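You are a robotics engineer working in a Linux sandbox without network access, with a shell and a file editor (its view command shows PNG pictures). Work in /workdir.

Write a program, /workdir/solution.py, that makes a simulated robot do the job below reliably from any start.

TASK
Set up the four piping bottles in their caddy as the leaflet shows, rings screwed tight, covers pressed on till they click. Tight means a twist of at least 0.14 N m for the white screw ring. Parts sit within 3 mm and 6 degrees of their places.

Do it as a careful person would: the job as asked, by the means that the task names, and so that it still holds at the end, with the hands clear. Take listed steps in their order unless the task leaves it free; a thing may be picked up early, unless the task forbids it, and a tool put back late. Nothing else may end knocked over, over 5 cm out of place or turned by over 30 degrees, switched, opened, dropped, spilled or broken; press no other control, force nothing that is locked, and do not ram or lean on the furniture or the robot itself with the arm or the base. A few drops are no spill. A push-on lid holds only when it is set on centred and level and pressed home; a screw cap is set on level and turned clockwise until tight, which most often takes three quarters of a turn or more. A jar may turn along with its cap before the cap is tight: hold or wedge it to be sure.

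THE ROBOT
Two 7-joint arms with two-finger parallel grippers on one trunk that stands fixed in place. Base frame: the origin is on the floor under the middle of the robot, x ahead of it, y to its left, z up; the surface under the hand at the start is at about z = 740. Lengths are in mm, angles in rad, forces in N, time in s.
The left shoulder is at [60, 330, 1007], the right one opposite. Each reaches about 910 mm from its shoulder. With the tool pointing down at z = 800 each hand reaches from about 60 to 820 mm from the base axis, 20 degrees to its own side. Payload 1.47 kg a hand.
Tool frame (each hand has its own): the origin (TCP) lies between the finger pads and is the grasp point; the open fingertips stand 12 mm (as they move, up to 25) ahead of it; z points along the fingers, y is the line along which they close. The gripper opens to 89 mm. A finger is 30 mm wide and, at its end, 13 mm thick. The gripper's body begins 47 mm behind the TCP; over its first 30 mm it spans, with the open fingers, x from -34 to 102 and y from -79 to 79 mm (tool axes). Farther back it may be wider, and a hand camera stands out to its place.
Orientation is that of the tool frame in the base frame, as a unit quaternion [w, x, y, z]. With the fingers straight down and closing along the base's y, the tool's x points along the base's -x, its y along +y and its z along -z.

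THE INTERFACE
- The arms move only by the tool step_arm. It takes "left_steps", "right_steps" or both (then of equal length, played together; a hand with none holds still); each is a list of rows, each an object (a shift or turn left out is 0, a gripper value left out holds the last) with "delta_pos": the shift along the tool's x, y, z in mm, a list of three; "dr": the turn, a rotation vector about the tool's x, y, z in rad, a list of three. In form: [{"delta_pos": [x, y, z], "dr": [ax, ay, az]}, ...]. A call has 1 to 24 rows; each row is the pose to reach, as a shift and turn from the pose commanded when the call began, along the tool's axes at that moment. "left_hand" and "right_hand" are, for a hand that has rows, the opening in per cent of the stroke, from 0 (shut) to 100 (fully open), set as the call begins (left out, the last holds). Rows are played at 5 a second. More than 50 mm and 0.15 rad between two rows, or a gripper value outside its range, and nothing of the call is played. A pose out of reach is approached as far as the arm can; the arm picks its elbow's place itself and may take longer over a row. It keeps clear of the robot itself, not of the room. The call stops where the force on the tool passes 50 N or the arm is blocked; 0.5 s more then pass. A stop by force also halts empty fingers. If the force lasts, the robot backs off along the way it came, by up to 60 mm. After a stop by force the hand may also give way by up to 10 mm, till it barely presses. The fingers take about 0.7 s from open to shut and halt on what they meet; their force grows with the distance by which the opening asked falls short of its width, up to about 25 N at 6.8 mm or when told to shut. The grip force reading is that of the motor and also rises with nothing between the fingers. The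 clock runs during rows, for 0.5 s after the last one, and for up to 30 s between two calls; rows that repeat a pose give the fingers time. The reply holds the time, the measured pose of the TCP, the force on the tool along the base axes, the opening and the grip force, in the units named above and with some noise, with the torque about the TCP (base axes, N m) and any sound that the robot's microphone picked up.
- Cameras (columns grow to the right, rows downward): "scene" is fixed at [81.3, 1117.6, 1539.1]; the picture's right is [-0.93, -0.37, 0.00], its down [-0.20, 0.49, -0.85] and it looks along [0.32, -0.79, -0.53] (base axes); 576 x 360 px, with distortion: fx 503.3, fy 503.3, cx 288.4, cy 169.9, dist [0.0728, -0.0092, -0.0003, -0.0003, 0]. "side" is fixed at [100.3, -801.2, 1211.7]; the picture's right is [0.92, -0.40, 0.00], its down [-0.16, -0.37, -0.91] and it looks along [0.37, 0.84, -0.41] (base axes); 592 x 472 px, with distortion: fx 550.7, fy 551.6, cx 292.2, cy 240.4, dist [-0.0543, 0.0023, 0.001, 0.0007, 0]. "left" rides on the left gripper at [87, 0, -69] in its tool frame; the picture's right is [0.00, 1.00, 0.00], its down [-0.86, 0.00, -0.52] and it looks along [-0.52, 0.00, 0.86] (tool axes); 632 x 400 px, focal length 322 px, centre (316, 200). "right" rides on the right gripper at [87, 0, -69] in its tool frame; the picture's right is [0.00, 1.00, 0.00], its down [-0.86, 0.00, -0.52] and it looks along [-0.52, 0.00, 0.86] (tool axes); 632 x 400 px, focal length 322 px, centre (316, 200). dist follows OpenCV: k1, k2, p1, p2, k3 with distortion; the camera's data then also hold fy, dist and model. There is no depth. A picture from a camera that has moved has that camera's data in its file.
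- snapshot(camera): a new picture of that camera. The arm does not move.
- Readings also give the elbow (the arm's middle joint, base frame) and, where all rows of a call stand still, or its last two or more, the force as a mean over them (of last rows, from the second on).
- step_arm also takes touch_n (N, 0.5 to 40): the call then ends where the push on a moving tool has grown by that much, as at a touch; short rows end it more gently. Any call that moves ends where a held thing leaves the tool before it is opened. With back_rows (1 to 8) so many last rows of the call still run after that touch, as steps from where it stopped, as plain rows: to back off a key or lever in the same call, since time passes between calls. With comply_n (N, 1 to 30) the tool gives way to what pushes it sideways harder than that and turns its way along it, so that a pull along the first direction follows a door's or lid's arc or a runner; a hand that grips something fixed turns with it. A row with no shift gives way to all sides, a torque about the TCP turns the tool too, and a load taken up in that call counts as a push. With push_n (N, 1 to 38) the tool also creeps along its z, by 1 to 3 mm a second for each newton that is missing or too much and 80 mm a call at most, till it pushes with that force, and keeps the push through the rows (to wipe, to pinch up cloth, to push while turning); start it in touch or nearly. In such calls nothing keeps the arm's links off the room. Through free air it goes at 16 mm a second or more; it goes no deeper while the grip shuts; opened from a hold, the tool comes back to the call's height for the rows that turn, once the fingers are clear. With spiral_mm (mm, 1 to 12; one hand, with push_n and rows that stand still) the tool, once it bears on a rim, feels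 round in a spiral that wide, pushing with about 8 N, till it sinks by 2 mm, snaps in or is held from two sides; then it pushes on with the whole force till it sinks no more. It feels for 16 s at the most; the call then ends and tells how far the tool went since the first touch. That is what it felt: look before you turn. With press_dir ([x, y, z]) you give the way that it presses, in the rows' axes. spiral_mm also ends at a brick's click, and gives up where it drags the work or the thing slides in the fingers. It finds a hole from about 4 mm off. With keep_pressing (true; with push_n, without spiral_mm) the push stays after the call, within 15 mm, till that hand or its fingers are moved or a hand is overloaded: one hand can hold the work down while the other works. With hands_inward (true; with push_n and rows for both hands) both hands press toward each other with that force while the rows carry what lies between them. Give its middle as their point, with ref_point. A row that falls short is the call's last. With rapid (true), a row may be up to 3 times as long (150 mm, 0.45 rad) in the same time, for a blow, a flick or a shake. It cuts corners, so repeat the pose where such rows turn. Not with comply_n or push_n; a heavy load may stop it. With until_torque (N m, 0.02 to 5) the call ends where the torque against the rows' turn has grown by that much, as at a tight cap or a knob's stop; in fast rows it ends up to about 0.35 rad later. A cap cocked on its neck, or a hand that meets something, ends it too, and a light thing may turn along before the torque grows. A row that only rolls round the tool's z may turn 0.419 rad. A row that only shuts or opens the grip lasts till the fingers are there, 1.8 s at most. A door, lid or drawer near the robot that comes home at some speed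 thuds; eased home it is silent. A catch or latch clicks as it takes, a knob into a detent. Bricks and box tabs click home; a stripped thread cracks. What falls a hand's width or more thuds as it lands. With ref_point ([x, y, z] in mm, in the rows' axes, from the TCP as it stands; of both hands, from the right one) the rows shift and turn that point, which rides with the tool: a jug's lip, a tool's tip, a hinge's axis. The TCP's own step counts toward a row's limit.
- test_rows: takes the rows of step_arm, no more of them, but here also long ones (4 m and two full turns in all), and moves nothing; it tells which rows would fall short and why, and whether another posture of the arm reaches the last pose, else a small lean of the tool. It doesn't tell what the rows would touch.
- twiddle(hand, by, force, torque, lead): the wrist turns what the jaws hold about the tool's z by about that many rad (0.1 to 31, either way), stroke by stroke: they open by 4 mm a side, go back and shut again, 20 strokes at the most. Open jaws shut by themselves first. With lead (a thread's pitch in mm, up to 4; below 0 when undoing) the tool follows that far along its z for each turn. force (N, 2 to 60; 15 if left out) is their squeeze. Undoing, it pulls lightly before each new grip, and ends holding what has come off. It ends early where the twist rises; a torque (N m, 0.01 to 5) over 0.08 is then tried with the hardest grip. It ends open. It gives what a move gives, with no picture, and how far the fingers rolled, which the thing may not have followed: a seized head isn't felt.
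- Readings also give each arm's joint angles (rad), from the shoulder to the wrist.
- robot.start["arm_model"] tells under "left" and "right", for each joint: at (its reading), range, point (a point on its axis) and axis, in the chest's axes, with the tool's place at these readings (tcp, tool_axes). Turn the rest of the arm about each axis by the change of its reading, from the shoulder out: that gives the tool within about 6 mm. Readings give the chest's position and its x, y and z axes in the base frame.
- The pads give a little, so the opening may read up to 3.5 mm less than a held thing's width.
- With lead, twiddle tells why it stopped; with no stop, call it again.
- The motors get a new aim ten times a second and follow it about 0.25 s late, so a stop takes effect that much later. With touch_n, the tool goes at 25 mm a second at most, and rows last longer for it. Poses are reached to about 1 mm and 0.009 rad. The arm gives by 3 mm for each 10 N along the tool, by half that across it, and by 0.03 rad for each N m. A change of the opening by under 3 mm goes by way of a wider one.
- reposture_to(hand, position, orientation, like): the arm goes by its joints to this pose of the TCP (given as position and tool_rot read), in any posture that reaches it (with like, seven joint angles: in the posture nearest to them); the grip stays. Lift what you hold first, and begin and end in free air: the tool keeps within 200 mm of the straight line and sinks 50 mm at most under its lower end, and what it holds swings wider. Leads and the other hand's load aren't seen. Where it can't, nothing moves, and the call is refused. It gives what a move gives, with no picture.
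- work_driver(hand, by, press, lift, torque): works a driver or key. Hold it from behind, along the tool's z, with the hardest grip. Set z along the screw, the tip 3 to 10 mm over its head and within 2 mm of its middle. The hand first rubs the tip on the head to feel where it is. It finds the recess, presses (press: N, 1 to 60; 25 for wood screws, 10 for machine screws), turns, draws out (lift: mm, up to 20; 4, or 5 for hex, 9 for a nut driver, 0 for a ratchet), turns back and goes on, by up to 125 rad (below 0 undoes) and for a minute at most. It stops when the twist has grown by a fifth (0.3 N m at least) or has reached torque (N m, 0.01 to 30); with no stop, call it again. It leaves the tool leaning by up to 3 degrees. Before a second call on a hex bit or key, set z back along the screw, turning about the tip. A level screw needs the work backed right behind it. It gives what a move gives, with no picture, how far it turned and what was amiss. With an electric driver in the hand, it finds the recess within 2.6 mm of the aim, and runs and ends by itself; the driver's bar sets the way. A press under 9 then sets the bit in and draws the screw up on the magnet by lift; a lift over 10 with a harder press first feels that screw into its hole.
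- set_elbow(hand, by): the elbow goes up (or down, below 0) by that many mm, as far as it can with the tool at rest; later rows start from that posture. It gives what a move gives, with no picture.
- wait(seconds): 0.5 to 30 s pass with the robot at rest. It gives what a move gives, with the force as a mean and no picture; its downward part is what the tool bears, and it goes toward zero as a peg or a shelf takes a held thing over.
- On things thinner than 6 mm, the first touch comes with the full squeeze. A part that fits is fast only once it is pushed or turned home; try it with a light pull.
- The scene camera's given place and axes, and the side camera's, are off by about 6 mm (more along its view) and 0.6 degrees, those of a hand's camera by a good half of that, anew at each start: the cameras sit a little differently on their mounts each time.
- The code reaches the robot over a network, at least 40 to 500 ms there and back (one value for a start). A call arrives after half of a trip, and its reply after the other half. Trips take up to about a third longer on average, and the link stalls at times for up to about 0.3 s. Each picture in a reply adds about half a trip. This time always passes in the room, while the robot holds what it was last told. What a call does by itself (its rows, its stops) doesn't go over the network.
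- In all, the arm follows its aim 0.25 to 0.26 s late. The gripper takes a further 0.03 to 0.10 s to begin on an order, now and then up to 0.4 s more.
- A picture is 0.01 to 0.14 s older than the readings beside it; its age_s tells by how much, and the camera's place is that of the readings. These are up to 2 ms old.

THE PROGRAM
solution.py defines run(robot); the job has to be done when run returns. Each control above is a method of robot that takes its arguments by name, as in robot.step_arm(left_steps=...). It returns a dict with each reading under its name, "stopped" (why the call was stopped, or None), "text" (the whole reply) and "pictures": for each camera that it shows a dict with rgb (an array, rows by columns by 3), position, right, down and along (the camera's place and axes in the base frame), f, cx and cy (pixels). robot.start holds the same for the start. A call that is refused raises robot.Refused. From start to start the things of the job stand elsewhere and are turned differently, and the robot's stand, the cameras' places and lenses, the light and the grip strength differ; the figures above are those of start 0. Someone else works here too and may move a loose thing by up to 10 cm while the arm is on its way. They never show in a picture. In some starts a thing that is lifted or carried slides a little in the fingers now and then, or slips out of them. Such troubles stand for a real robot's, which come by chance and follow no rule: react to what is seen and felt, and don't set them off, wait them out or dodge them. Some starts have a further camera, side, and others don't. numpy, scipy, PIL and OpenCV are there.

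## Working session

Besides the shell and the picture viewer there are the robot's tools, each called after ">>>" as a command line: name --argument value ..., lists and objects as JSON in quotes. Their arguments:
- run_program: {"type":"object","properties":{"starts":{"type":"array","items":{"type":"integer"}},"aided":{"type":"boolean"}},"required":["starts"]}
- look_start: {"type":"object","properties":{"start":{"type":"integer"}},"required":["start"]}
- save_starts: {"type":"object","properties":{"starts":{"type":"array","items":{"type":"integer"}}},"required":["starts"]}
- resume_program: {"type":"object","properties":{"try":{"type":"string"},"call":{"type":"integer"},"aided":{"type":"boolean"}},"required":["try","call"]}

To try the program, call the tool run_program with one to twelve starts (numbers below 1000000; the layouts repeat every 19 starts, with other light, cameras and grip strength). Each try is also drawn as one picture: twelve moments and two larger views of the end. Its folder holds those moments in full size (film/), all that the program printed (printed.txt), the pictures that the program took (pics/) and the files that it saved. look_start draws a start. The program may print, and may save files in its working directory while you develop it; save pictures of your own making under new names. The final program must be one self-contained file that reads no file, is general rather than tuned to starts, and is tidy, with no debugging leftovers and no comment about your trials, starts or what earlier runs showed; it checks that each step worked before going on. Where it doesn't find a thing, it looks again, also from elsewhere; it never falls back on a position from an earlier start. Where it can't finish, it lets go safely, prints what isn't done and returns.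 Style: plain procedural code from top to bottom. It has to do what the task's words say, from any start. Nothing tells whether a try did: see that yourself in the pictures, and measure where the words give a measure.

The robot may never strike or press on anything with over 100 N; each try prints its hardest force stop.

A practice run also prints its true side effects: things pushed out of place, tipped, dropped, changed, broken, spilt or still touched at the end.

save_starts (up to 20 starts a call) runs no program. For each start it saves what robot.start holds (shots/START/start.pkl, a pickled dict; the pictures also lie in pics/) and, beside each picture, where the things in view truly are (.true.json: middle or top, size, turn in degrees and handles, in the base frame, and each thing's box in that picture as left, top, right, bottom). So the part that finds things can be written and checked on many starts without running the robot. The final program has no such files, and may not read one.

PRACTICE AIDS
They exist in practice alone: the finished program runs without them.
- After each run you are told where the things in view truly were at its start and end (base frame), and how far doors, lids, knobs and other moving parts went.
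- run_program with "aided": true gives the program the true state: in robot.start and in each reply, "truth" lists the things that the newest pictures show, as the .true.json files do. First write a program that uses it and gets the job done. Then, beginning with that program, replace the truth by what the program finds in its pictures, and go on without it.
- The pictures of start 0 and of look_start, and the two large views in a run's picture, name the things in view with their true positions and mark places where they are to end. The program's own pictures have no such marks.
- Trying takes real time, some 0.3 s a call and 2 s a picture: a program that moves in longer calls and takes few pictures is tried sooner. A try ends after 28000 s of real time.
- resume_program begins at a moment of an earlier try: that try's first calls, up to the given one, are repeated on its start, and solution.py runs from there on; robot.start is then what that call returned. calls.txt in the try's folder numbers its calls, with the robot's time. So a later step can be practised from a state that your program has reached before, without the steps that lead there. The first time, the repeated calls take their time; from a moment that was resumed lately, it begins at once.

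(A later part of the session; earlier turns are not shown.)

View /tmp/m1.png

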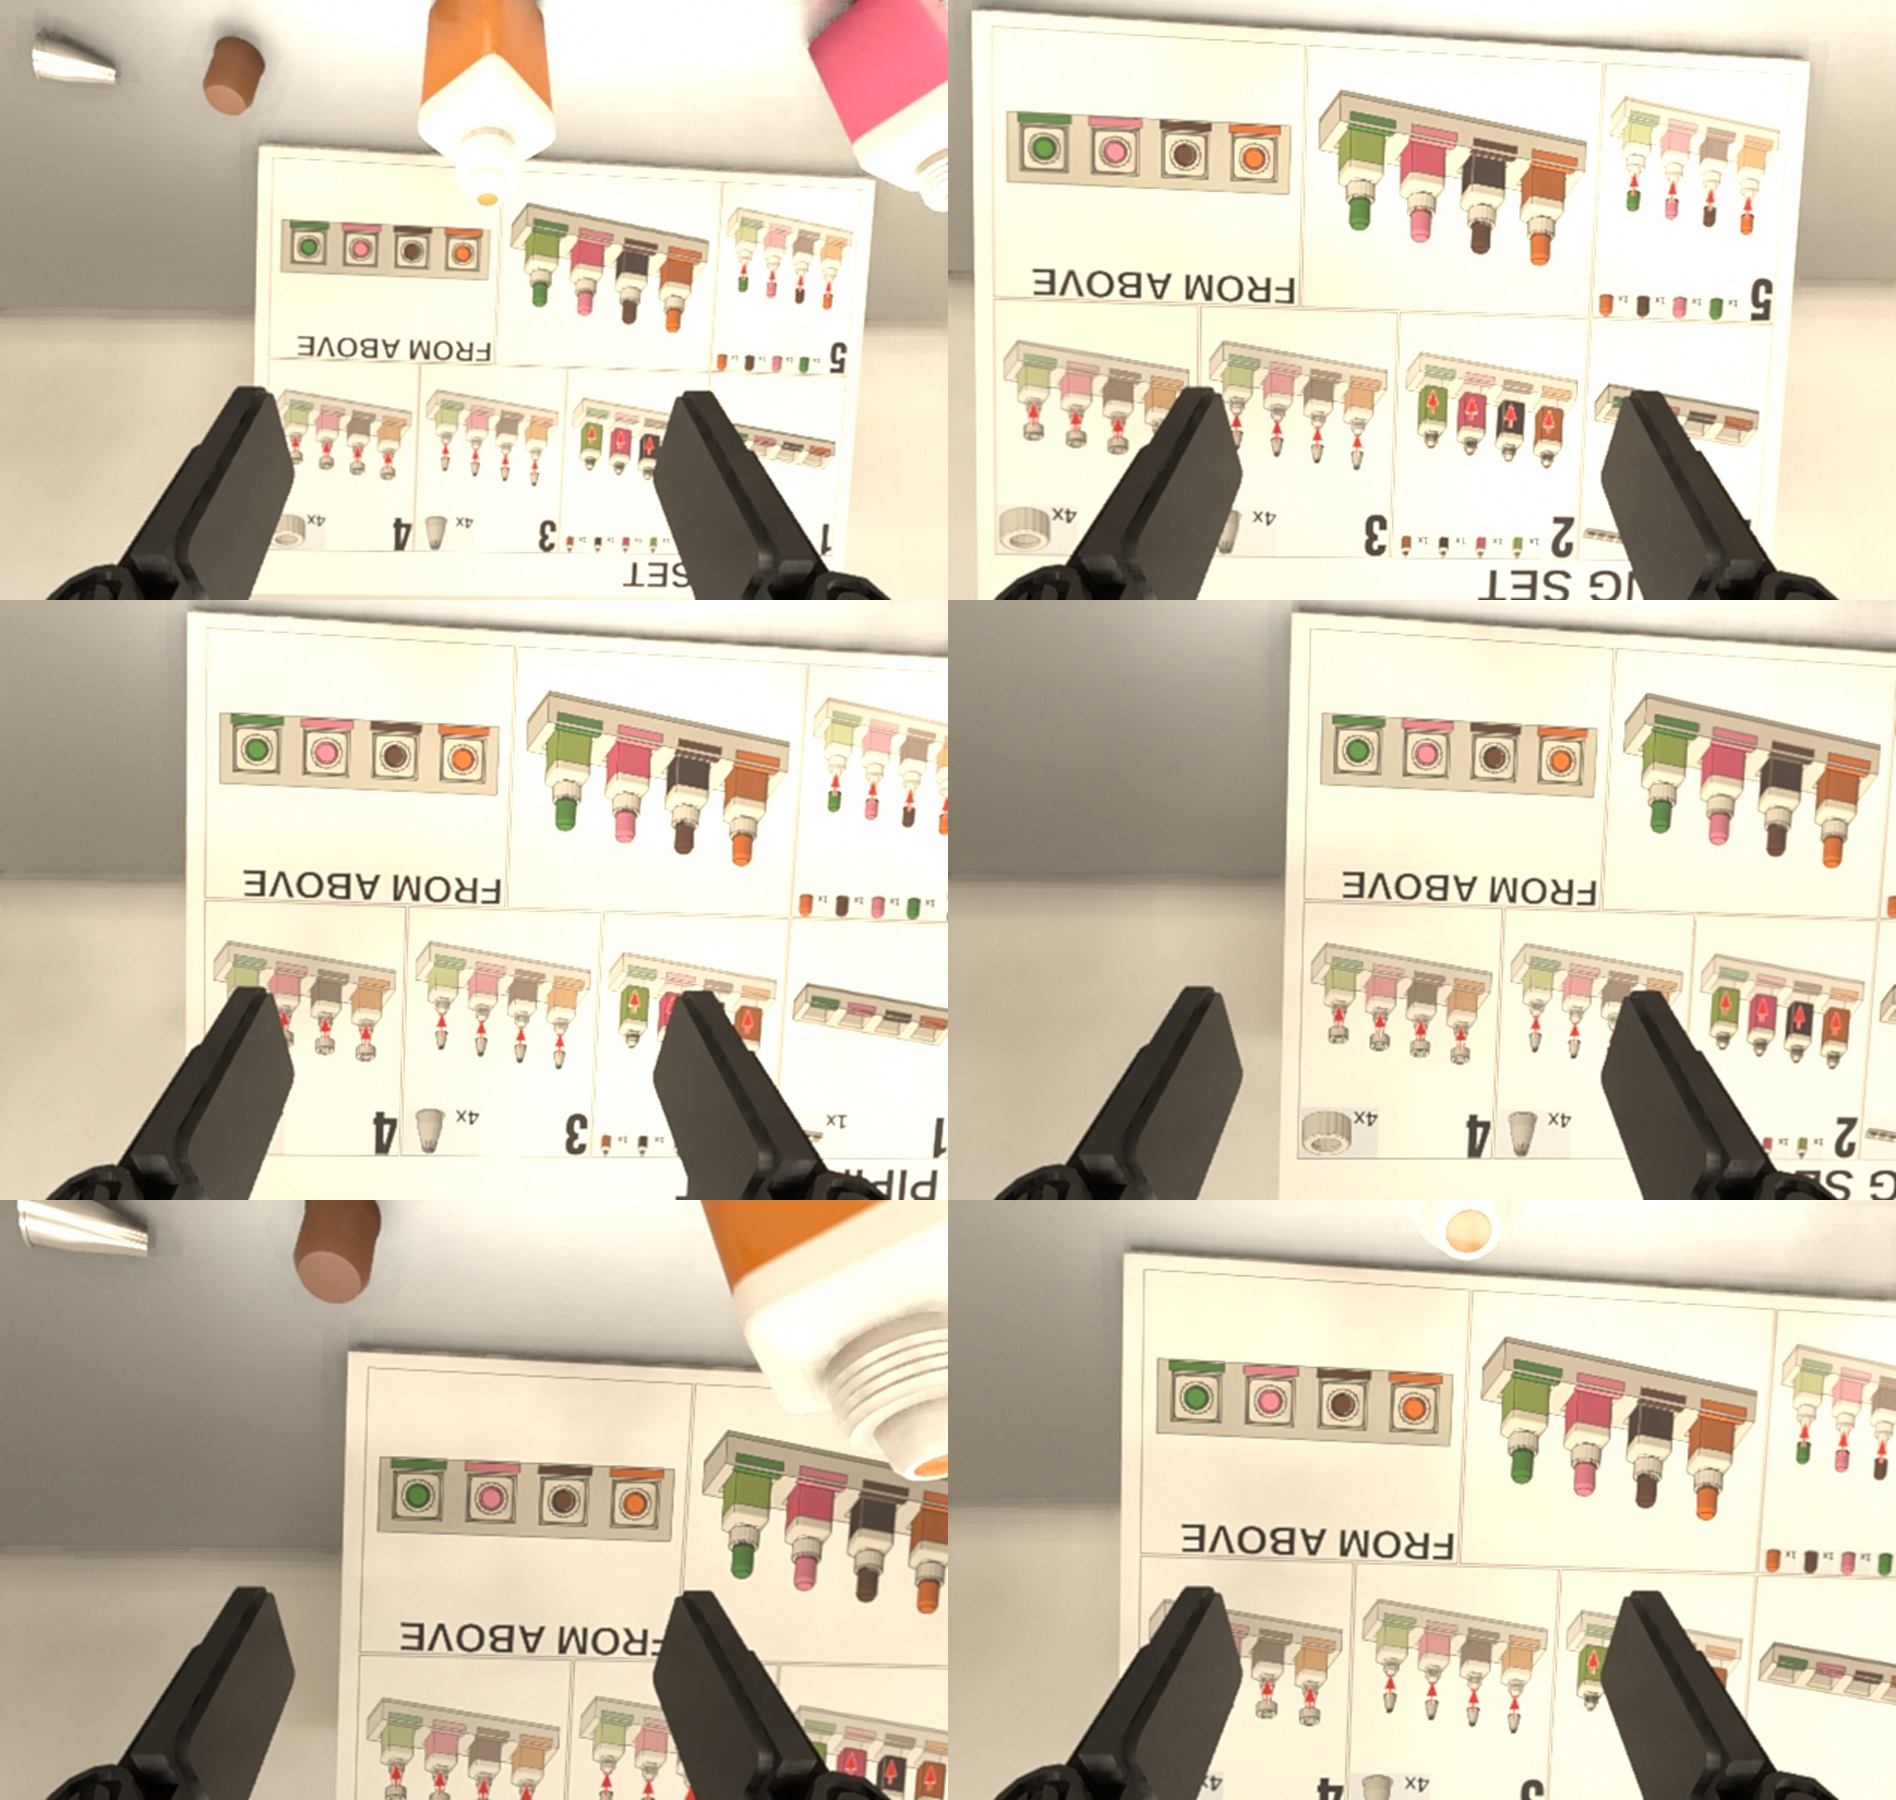

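```bash
cd /workdir; cat > dev/base0.py <<'E'
import numpy as np, cv2, time, pickle
from scipy.spatial.transform import Rotation as Rot
np.set_printoptions(precision=2,suppress=True,linewidth=200)
S={'cmd':{},'n':0}
LOG=open('log.txt','w')
def log(*a):
    print(*a,file=LOG,flush=True)
def upd(r):
    S['r']=r
    return r
def pose(h):
    r=S['r']; q=r[h+'_tool_rot']
    return np.array(r[h+'_position'],float), Rot.from_quat([q[1],q[2],q[3],q[0]]).as_matrix()
DOWN=np.array([[-1,0,0],[0,1,0],[0,0,-1.]])
def Rz(a): return Rot.from_rotvec([0,0,a]).as_matrix()
def Ry(a): return Rot.from_rotvec([0,a,0]).as_matrix()
def Rx(a): return Rot.from_rotvec([a,0,0]).as_matrix()
def sync(h): S['cmd'][h]=pose(h)
def init(robot):
    upd(robot.start)
    if 'left_position' not in robot.start: upd(robot.wait(seconds=0.5))
    for h in('left','right'): sync(h)
def move(robot,h,p,R=None,step=40,rstep=0.13,grip=None,hold=0,**kw):
    while True:
        p0,R0=S['cmd'][h]
        if R is None: R=R0
        d=R0.T@(np.array(p,float)-p0); w=Rot.from_matrix(R0.T@R).as_rotvec()
        n=max(1,int(np.ceil(max(np.linalg.norm(d)/step,np.linalg.norm(w)/rstep))))
        m=min(n,24-hold)
        rows=[{'delta_pos':list(map(float,d*(i+1)/n)),'dr':list(map(float,w*(i+1)/n))} for i in range(m)]
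        rows+=[rows[-1]]*hold
        a={h+'_steps':rows}
        if grip is not None: a[h+'_hand']=grip
        r=upd(robot.step_arm(**a,**kw))
        S['cmd'][h]=(p0+R0@d*m/n,R0@Rot.from_rotvec(w*m/n).as_matrix())
        if r['stopped'] or 'push_n' in kw: sync(h)
        if n<=m or r['stopped']: return r
def err(h):
    p,R=pose(h); p0,R0=S['cmd'][h]
    return p-p0, Rot.from_matrix(R@R0.T).as_rotvec()*1000
def extra(r):
    return [l for l in r['text'].split('\n') if not l.startswith(('left_','right_','chest','clock'))]
def state(h,tag=''):
    r=S['r']
    log(tag,r['clock'],'stop',r['stopped'],'p',pose(h)[0],'err',*err(h),'F',r[h+'_ft_force'],'T',r[h+'_wrist_torque'],'gap',r[h+'_finger_gap'],r[h+'_gripper_force'],extra(r))
def snap(robot,c,name=None):
    r=robot.snapshot(camera=c)
    S['n']+=1
    d=dict(r['pictures'][c]); d['truth']=r.get('truth'); d['read']={k:v for k,v in S['r'].items() if k not in('pictures','truth','arm_model')}; d['cam']=c
    pickle.dump(d,open('s%03d_%s_%s.pkl'%(S['n'],c,name or ''),'wb'))
    return d
def look_R(yaw,pitch):
    # camera axis at 'pitch' rad from straight down, heading yaw
    return Rz(yaw)@Ry(0.5434-pitch)@DOWN
def look_at(robot,h,pt,dist,yaw,pitch,name=None):
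    R=look_R(yaw,pitch)
    al=R@np.array([-0.517,0,0.856])
    c=np.array(pt,float)-al*dist
    p=c-R@np.array([87,0,-69.])
    move(robot,h,p,R,hold=1); state(h,name)
    return snap(robot,h,name)
E
cat dev/base0.py > solution.py; cat >> solution.py <<'E'
def run(robot):
    init(robot)
    h='right'
    log(robot.start['truth'] if isinstance(robot.start['truth'],dict) else robot.start['truth'][:2])
    log(robot.test_rows(right_steps=[{'delta_pos':[-100,0,200]},{'delta_pos':[-400,0,200]},{'delta_pos':[0,0,0],'dr':[0,0,-1.5]}]))
    for name,pt in [('noz',[438,-309,760]),('ring',[447,-377,749]),('pink',[592,-378,757]),('lying',[665,-273,748])]:
        move(robot,h,[pt[0],pt[1],900],DOWN,hold=1); state(h,name); snap(robot,h,name)
        move(robot,h,[pt[0],pt[1],pt[2]+45],DOWN,hold=1); state(h,name); snap(robot,h,name)
        move(robot,h,[pt[0],pt[1],pt[2]+15],DOWN,hold=1); state(h,name); snap(robot,h,name)
        move(robot,h,[pt[0],pt[1],900],DOWN)
    move(robot,h,[450,-350,1000],DOWN)
    h='left'
    pt=[350,327,856]
    for z in (950,900,870):
        move(robot,h,[pt[0],pt[1],z],DOWN,hold=1); state(h,'bot'); snap(robot,h,'bot')
    move(robot,h,[pt[0],pt[1],950],DOWN)
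    for p in ([460,111,950],[460,149,860],[440,149,810],[470,149,810]):
        move(robot,h,p,DOWN,hold=1); state(h,'cad'); snap(robot,h,'cad')
    move(robot,h,[460,149,950],DOWN)
    for y in (0.8,1.6,2.4,3.1):
        move(robot,h,[460,149,950],Rz(y)@DOWN,hold=1); state(h,'cad'); snap(robot,h,'cad')
E
cat > dev/mont.py <<'E'
import sys,pickle,cv2,numpy as np,glob,os
def load(f):
    if f.endswith('.pkl'): return cv2.cvtColor(pickle.load(open(f,'rb'))['rgb'],cv2.COLOR_RGB2BGR)
    return cv2.imread(f)
def mont(ims,cols,out='/tmp/m1.png'):
    H=max(i.shape[0] for i in ims); W=max(i.shape[1] for i in ims)
    ims=[cv2.copyMakeBorder(i,0,H-i.shape[0],0,W-i.shape[1],0) for i in ims]
    while len(ims)%cols: ims.append(ims[0]*0)
    cv2.imwrite(out,np.vstack([np.hstack(ims[i:i+cols]) for i in range(0,len(ims),cols)]))
if __name__=='__main__':
    cols=int(sys.argv[1]); sc=float(sys.argv[2]); crop=sys.argv[3]
    ims=[]
    for f in sys.argv[4:]:
        im=load(f)
        if crop!='-':
            x0,y0,x1,y1=map(int,crop.split(',')); im=im[y0:y1,x0:x1]
        im=cv2.resize(im,None,fx=sc,fy=sc,interpolation=cv2.INTER_CUBIC if sc>1 else cv2.INTER_AREA)
        cv2.putText(im,os.path.basename(f)[:-4],(4,14),0,0.5,(0,0,255),1); ims.append(im)
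    mont(ims,cols)
E
```

```text
(no output)
```

>>> run_program --starts '[0]' --aided true

```text
start 0: the program ran to its end; ended at 52 s after 54 calls; force stops 0; side effects: none; picture: runs/004_start0/film.png
truly, at the start (base frame, mm): bottle caddy middle [404.0, 111.0, 761.0], turned 89.0 degrees; toffee bottle middle [638.0, -55.0, 798.0], turned -138.0 degrees; steel star nozzle middle [665.0, -273.0, 748.0], turned -171.0 degrees; chocolate bottle middle [418.0, 433.0, 798.0], turned -113.0 degrees; steel star nozzle middle [438.0, -309.0, 760.0], turned 25.0 degrees; raspberry bottle middle [642.0, 140.0, 798.0], turned 156.0 degrees; steel star nozzle middle [325.0, -17.0, 756.0], turned 9.0 degrees; pistachio bottle middle [350.0, 327.0, 798.0], turned 94.0 degrees; steel star nozzle middle [567.0, 22.0, 756.0], turned 61.0 degrees; white screw ring middle [362.0, -95.0, 749.0], turned 80.0 degrees; orange tip cover middle [439.0, -90.0, 757.0], turned -10.0 degrees; white screw ring middle [486.0, -18.0, 749.0], turned -172.0 degrees; brown tip cover middle [665.0, -188.0, 757.0], turned -26.0 degrees; white screw ring middle [447.0, -377.0, 749.0], turned -179.0 degrees; pink tip cover middle [592.0, -378.0, 757.0], turned -92.0 degrees; white screw ring middle [569.0, -77.0, 749.0], turned -115.0 degrees
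truly, at the end (base frame, mm): bottle caddy middle [404.0, 111.0, 761.0], turned 89.0 degrees; toffee bottle middle [638.0, -55.0, 798.0], turned -138.0 degrees; steel star nozzle middle [665.0, -273.0, 748.0], turned -171.0 degrees; chocolate bottle middle [418.0, 433.0, 798.0], turned -113.0 degrees; steel star nozzle middle [438.0, -309.0, 760.0], turned 25.0 degrees; raspberry bottle middle [642.0, 140.0, 798.0], turned 156.0 degrees; steel star nozzle middle [325.0, -17.0, 756.0], turned 9.0 degrees; pistachio bottle middle [350.0, 327.0, 798.0], turned 94.0 degrees; steel star nozzle middle [567.0, 22.0, 756.0], turned 61.0 degrees; white screw ring middle [362.0, -95.0, 749.0], turned 80.0 degrees; orange tip cover middle [439.0, -90.0, 757.0], turned -10.0 degrees; white screw ring middle [486.0, -18.0, 749.0], turned -172.0 degrees; brown tip cover middle [665.0, -188.0, 757.0], turned -26.0 degrees; white screw ring middle [447.0, -377.0, 749.0], turned -179.0 degrees; pink tip cover middle [592.0, -378.0, 757.0], turned -92.0 degrees; white screw ring middle [569.0, -77.0, 749.0], turned -115.0 degrees
```

```bash
cd /workdir; ls runs/004_start0 | head -50 | tr '\n' ' '; cut -c1-420 runs/004_start0/log.txt | sed 's/F \[.*gap/gap/'; python3 dev/mont.py 3 1 - runs/004_start0/s00[2356891]*.pkl runs/004_start0/s01[24578]*.pkl
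```

```text
calls.txt film film.png log.txt pics printed.txt s001_right_noz.pkl s002_right_noz.pkl s003_right_noz.pkl s004_right_ring.pkl s005_right_ring.pkl s006_right_ring.pkl s007_right_pink.pkl s008_right_pink.pkl s009_right_pink.pkl s010_right_lying.pkl s011_right_lying.pkl s012_right_lying.pkl s013_left_bot.pkl s014_left_bot.pkl s015_left_bot.pkl s016_left_cad.pkl s017_left_cad.pkl s018_left_cad.pkl s019_left_cad.pkl s020_left_cad.pkl s021_left_cad.pkl s022_left_cad.pkl s023_left_cad.pkl solution.py [{'name': 'bottle caddy', 'centre': [404.0, 111.0, 761.0], 'size': [304.0, 76.0, 42.0], 'yaw': 89.0, 'tilt': 0, 'foot_top_z': [740.0, 782.0]}, {'name': 'toffee bottle', 'centre': [638.0, -55.0, 798.0], 'size': [44.0, 44.0, 116.0], 'yaw': -138.0, 'tilt': 0, 'foot_top_z': [740.0, 856.0]}]
{'stopped': None, 'text': 'right hand would fall short: row 2, 3 (row 2: the arm is stretched; short by 79.0 mm and 0.0 rad; another posture of the arm reaches the last pose)', 'right hand would fall short': 'row 2, 3 (row 2: the arm is stretched; short by 79.0 mm and 0.0 rad; another posture of the arm reaches the last pose)', 'truth': [{'name': 'bottle caddy', 'centre': [404.0, 111.0, 761.0], 'size': [304.0, 76.0, 
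noz 2.2 stop None p [ 434.4 -310.4  897.2] err [-3.6 -1.4 -2.8] [0. 0. 0.] gap 88.9 0.1 ["right joints allow a turn about the tool's z of: [6.109, -0.698]"]
noz 4.2 stop None p [ 436.1 -309.3  805.4] err [-1.9 -0.3  0.4] [ 0. -2.  0.] gap 88.9 0.0 ["right joints allow a turn about the tool's z of: [6.283, -0.698]"]
noz 5.6 stop None p [ 437.6 -309.1  773.7] err [-0.4 -0.1 -1.3] [0. 0. 0.] gap 88.9 0.0 ["right joints allow a turn about the tool's z of: [6.109, -0.698]"]
ring 8.5 stop None p [ 445.7 -376.4  899.9] err [-1.3  0.6 -0.1] [0. 0. 0.] gap 88.9 0.0 ["right joints allow a turn about the tool's z of: [6.283, -0.524]"]
ring 10.2 stop None p [ 450.1 -377.4  794.9] err [ 3.1 -0.4  0.9] [0. 2. 0.] gap 88.9 0.1 ["right joints allow a turn about the tool's z of: [6.283, -0.524]"]
ring 11.5 stop None p [ 448.2 -378.2  764.4] err [ 1.2 -1.2  0.4] [0. 0. 0.] gap 88.9 0.1 ["right joints allow a turn about the tool's z of: [6.283, -0.524]"]
pink 14.8 stop None p [ 591.2 -378.4  897.2] err [-0.8 -0.4 -2.8] [0. 0. 0.] gap 88.9 0.0 ["right joints allow a turn about the tool's z of: [6.283, -0.524]"]
pink 16.6 stop None p [ 590.5 -378.5  802.7] err [-1.5 -0.5  0.7] [0. 0. 0.] gap 88.9 0.0 ["right joints allow a turn about the tool's z of: [6.109, -0.524]"]
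pink 17.9 stop None p [ 589.3 -377.7  771.3] err [-2.7  0.3 -0.7] [0. 0. 0.] gap 88.9 0.0 ["right joints allow a turn about the tool's z of: [6.109, -0.524]"]
lying 21.6 stop None p [ 663.4 -272.2  898. ] err [-1.6  0.8 -2. ] [0. 0. 0.] gap 88.9 0.0 ["right joints allow a turn about the tool's z of: [5.934, -0.524]"]
lying 23.3 stop None p [ 662.4 -275.8  790.7] err [-2.6 -2.8 -2.3] [ 0.  0. -2.] gap 88.9 0.1 ["right joints allow a turn about the tool's z of: [5.934, -0.524]"]
lying 24.6 stop None p [ 662.9 -273.1  760.8] err [-2.1 -0.1 -2.2] [0. 0. 0.] gap 88.9 0.0 ["right joints allow a turn about the tool's z of: [5.934, -0.524]"]
bot 30.0 stop None p [351.2 327.  953.8] err [1.2 0.  3.8] [0. 0. 0.] gap 88.9 0.1 ["left joints allow a turn about the tool's z of: [1.222, -6.283]"]
bot 31.6 stop None p [352.3 327.4 902.7] err [2.3 0.4 2.7] [0. 0. 0.] gap 88.9 0.2 ["left joints allow a turn about the tool's z of: [0.873, -6.283]"]
bot 32.9 stop None p [351.2 327.1 871.7] err [1.2 0.1 1.7] [0. 0. 0.] gap 88.9 0.1 ["left joints allow a turn about the tool's z of: [0.698, -6.283]"]
cad 36.5 stop None p [459.5 113.8 951.5] err [-0.5  2.8  1.5] [2. 0. 0.] gap 88.9 0.0 ["left joints allow a turn about the tool's z of: [1.222, -5.585]"]
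cad 38.1 stop None p [459.6 151.5 862.1] err [-0.4  2.5  2.1] [0. 0. 0.] gap 88.9 0.0 ["left joints allow a turn about the tool's z of: [0.175, -6.283]"]
cad 39.6 stop None p [440.2 150.1 811.3] err [0.2 1.1 1.3] [0. 0. 0.] gap 88.9 0.0 ["left joints allow a turn about the tool's z of: [0.175, -6.283]"]
cad 40.9 stop None p [472.2 150.3 811.7] err [2.2 1.3 1.7] [0. 0. 0.] gap 88.9 0.0 ["left joints allow a turn about the tool's z of: [0.175, -6.283]"]
cad 44.8 stop None p [460.4 149.4 950. ] err [0.4 0.4 0. ] [ 0.78 -1.84 -3.34] gap 88.9 0.0 ["left joints allow a turn about the tool's z of: [1.92, -4.887]"]
cad 47.3 stop None p [459.8 149.3 949.4] err [-0.2  0.3 -0.6] [1.39 1.43 1.91] gap 88.9 0.1 ["left joints allow a turn about the tool's z of: [2.618, -4.014]"]
cad 49.8 stop None p [459.9 149.7 949.8] err [-0.1  0.7 -0.2] [ 0.72  1.86 -1.23] gap 88.9 0.1 ["left joints allow a turn about the tool's z of: [3.491, -3.316]"]
cad 52.1 stop None p [459.8 149.4 950. ] err [-0.2  0.4  0. ] [-1.96  2.04 -2.4 ] gap 88.9 0.2 ["left joints allow a turn about the tool's z of: [4.189, -2.618]"]
```

View /tmp/m1.png

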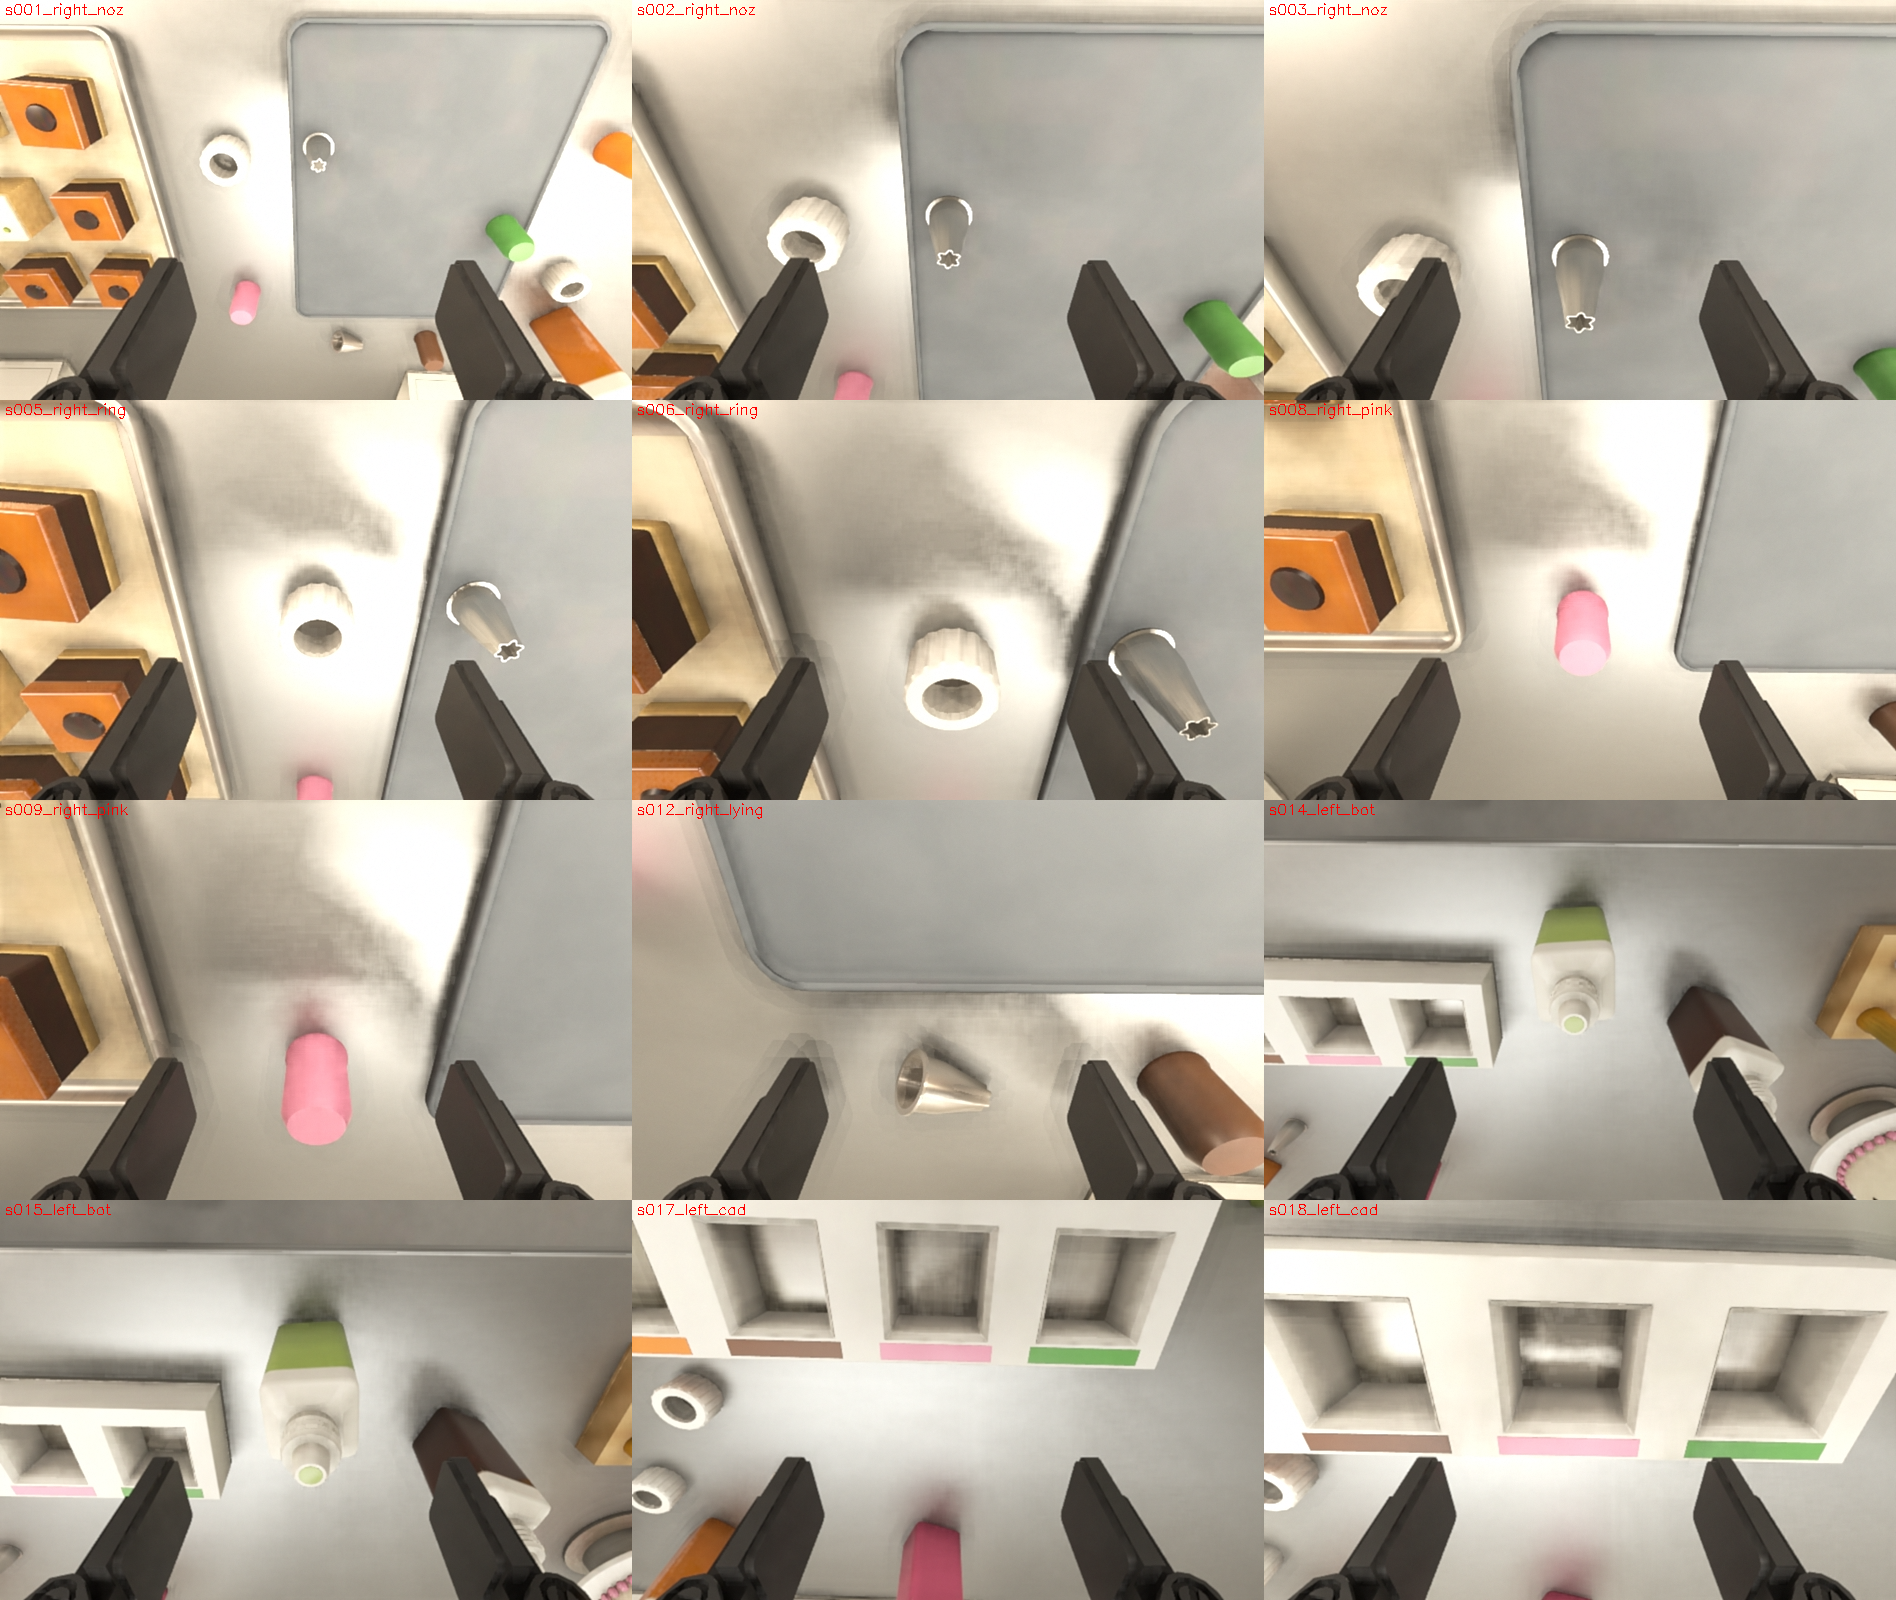

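```bash
cd /workdir; cat dev/base0.py > solution.py; cat >> solution.py <<'E'
def run(robot):
    init(robot)
    h='right'
    def st(t): log(t,S['r']['clock'],pose(h)[0],*err(h))
    def rel(d,t,**kw):
        move(robot,h,S['cmd'][h][0]+d,DOWN,**kw); st(t)
    move(robot,h,[450,-300,900],DOWN); st('big')
    for i in range(3): rel([0,0,0],'zero')
    for i in range(3): rel([1,0,0],'x1')
    for i in range(3): rel([0,0,-1],'z1')
    for i in range(3): rel([0,5,0],'y5')
    for i in range(3): rel([0,0,-10],'z10')
    for i in range(2): rel([0,0,30],'z30')
    for i in range(2): rel([0,0,-30],'z30 slow',step=4)
    for i in range(2): rel([0,0,0],'zero',hold=3)
    for i in range(2): rel([0,0,30],'z30 touch',touch_n=3)
    for i in range(2): rel([0,0,-30],'z30 touch',touch_n=3)
    for k in range(3):
        tgt=np.array([500+40*k,-200-50*k,880.])
        move(robot,h,tgt,DOWN); st('big')
        for i in range(3):
            rel(tgt-pose(h)[0],'corr'); log('    left',pose(h)[0]-tgt)
E
```

```text
(no output)
```

>>> run_program --starts '[0]' --aided true

```text
start 0: the program ran to its end; ended at 43 s after 38 calls; force stops 0; side effects: none; picture: runs/005_start0/film.png
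truly, at the start (base frame, mm): bottle caddy middle [404.0, 111.0, 761.0], turned 89.0 degrees; toffee bottle middle [638.0, -55.0, 798.0], turned -138.0 degrees; steel star nozzle middle [665.0, -273.0, 748.0], turned -171.0 degrees; chocolate bottle middle [418.0, 433.0, 798.0], turned -113.0 degrees; steel star nozzle middle [438.0, -309.0, 760.0], turned 25.0 degrees; raspberry bottle middle [642.0, 140.0, 798.0], turned 156.0 degrees; steel star nozzle middle [325.0, -17.0, 756.0], turned 9.0 degrees; pistachio bottle middle [350.0, 327.0, 798.0], turned 94.0 degrees; steel star nozzle middle [567.0, 22.0, 756.0], turned 61.0 degrees; white screw ring middle [362.0, -95.0, 749.0], turned 80.0 degrees; orange tip cover middle [439.0, -90.0, 757.0], turned -10.0 degrees; white screw ring middle [486.0, -18.0, 749.0], turned -172.0 degrees; brown tip cover middle [665.0, -188.0, 757.0], turned -26.0 degrees; white screw ring middle [447.0, -377.0, 749.0], turned -179.0 degrees; pink tip cover middle [592.0, -378.0, 757.0], turned -92.0 degrees; white screw ring middle [569.0, -77.0, 749.0], turned -115.0 degrees
truly, at the end (base frame, mm): bottle caddy middle [404.0, 111.0, 761.0], turned 89.0 degrees; toffee bottle middle [638.0, -55.0, 798.0], turned -138.0 degrees; steel star nozzle middle [665.0, -273.0, 748.0], turned -171.0 degrees; chocolate bottle middle [418.0, 433.0, 798.0], turned -113.0 degrees; steel star nozzle middle [438.0, -309.0, 760.0], turned 25.0 degrees; raspberry bottle middle [642.0, 140.0, 798.0], turned 156.0 degrees; steel star nozzle middle [325.0, -17.0, 756.0], turned 9.0 degrees; pistachio bottle middle [350.0, 327.0, 798.0], turned 94.0 degrees; steel star nozzle middle [567.0, 22.0, 756.0], turned 61.0 degrees; white screw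 ring middle [362.0, -95.0, 749.0], turned 80.0 degrees; orange tip cover middle [439.0, -90.0, 757.0], turned -10.0 degrees; white screw ring middle [486.0, -18.0, 749.0], turned -172.0 degrees; brown tip cover middle [665.0, -188.0, 757.0], turned -26.0 degrees; white screw ring middle [447.0, -377.0, 749.0], turned -179.0 degrees; pink tip cover middle [592.0, -378.0, 757.0], turned -92.0 degrees; white screw ring middle [569.0, -77.0, 749.0], turned -115.0 degrees
```

```bash
cd /workdir; cat $(ls -d runs/* | tail -1)/log.txt
```

```text
big 1.9 [ 446.6 -301.7  897.1] [-3.4 -1.7 -2.9] [0. 2. 0.]
zero 2.8 [ 446.6 -301.4  897.6] [-3.4 -1.4 -2.4] [0. 0. 0.]
zero 3.6 [ 446.6 -301.4  897.6] [-3.4 -1.4 -2.4] [0. 0. 0.]
zero 4.5 [ 446.6 -301.4  897.6] [-3.4 -1.4 -2.4] [0. 0. 0.]
x1 5.3 [ 449.6 -300.1  898.2] [-1.4 -0.1 -1.8] [0. 0. 0.]
x1 6.2 [ 450.3 -301.1  898.2] [-1.7 -1.1 -1.8] [0. 0. 0.]
x1 7.0 [ 451.1 -300.5  898.3] [-1.9 -0.5 -1.7] [0. 0. 0.]
z1 7.9 [ 452.3 -300.6  898.2] [-0.7 -0.6 -0.8] [0. 0. 0.]
z1 8.7 [ 452.  -300.3  897.1] [-1.  -0.3 -0.9] [0. 0. 0.]
z1 9.6 [ 452.1 -300.2  897.2] [-0.9 -0.2  0.2] [0. 0. 0.]
y5 10.4 [ 452.  -295.1  896.9] [-1.  -0.1 -0.1] [0. 0. 0.]
y5 11.2 [ 452.  -289.   896.5] [-1.   1.  -0.5] [0. 0. 0.]
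y5 12.1 [ 451.9 -284.   896.8] [-1.1  1.  -0.2] [0. 0. 0.]
z10 13.0 [ 450.8 -286.2  887.2] [-2.2 -1.2  0.2] [0. 2. 0.]
z10 13.8 [ 451.7 -284.9  877. ] [-1.3  0.1  0. ] [0. 0. 0.]
z10 14.7 [ 453.1 -284.6  866.4] [ 0.1  0.4 -0.6] [0. 0. 0.]
z30 15.6 [ 450.8 -284.9  895.2] [-2.2  0.1 -1.8] [ 0. -2.  0.]
z30 16.4 [ 450.8 -284.3  924.7] [-2.2  0.7 -2.3] [ 0. -2.  0.]
z30 slow 18.6 [ 451.5 -285.5  896.7] [-1.5 -0.5 -0.3] [0. 0. 0.]
z30 slow 20.9 [ 452.7 -285.9  866.3] [-0.3 -0.9 -0.7] [0. 0. 0.]
zero 22.4 [ 452.7 -285.9  866.6] [-0.3 -0.9 -0.4] [0. 0. 0.]
zero 23.8 [ 452.6 -285.9  866.5] [-0.4 -0.9 -0.5] [0. 0. 0.]
z30 touch 25.7 [ 452.5 -284.7  898.1] [-0.5  0.3  1.1] [ 0. -2.  0.]
z30 touch 27.5 [ 450.6 -286.1  926.8] [-2.4 -1.1 -0.2] [0. 0. 0.]
z30 touch 29.4 [ 453.5 -285.1  897.4] [ 0.5 -0.1  0.4] [0. 0. 0.]
z30 touch 31.2 [ 452.4 -283.8  868.1] [-0.6  1.2  1.1] [0. 0. 0.]
big 32.5 [ 499.9 -199.7  882.1] [-0.1  0.3  2.1] [-2.  2.  0.]
corr 33.3 [ 499.5 -199.9  880.8] [-0.6  0.4  2.9] [0. 0. 0.]
    left [-0.5  0.1  0.8]
corr 34.2 [ 499.7 -200.   878.4] [-0.9  0.4  1.3] [0. 0. 0.]
    left [-0.3  0.  -1.6]
corr 35.2 [ 501.  -200.8  880.3] [ 0.1 -0.4  1.6] [0. 0. 0.]
    left [ 1.  -0.8  0.3]
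big 36.2 [ 540.4 -249.7  881.3] [0.4 0.3 1.3] [0. 2. 2.]
corr 37.1 [ 540.5 -250.4  879.2] [ 0.9 -0.1  0.5] [0. 0. 0.]
    left [ 0.5 -0.4 -0.8]
corr 37.9 [ 539.1 -249.7  880.4] [0.  0.2 0.9] [0. 0. 0.]
    left [-0.9  0.3  0.4]
corr 38.8 [ 539.1 -249.8  880.2] [-0.9  0.4  1.1] [0. 0. 0.]
    left [-0.9  0.2  0.2]
big 40.0 [ 580.3 -298.2  882.2] [0.3 1.8 2.2] [0. 0. 0.]
corr 40.9 [ 579.9 -300.1  879. ] [0.2 1.7 1.2] [0. 0. 2.]
    left [-0.1 -0.1 -1. ]
corr 41.7 [ 579.2 -300.7  879.3] [-0.6  1.   0.5] [0. 0. 0.]
    left [-0.8 -0.7 -0.7]
corr 42.6 [ 580.  -300.4  880.5] [-0.6  0.6  1. ] [0. 0. 0.]
    left [ 0.  -0.4  0.5]
```

```bash
cd /workdir; cat dev/base0.py > solution.py; cat >> solution.py <<'E'
def run(robot):
    init(robot)
    PARK={'left':[300,480,1080],'right':[300,-480,1080]}
    if S['cmd']['left'][0][2]<1080: move(robot,'left',[*S['cmd']['left'][0][:2],1080],DOWN)
    move(robot,'left',PARK['left'],DOWN); state('left')
    for h,ys in (('right',[-560,-340,-120]),('left',[420,220,20])):
        k=0
        for y in ys:
            xs=[280,440,600][::(1 if k%2==0 else -1)]; k+=1
            for x in xs:
                move(robot,h,[x,y,1000],DOWN,hold=1); state(h); snap(robot,h,'sv')
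        move(robot,h,PARK[h],DOWN); state(h)
E
```

```text
(no output)
```

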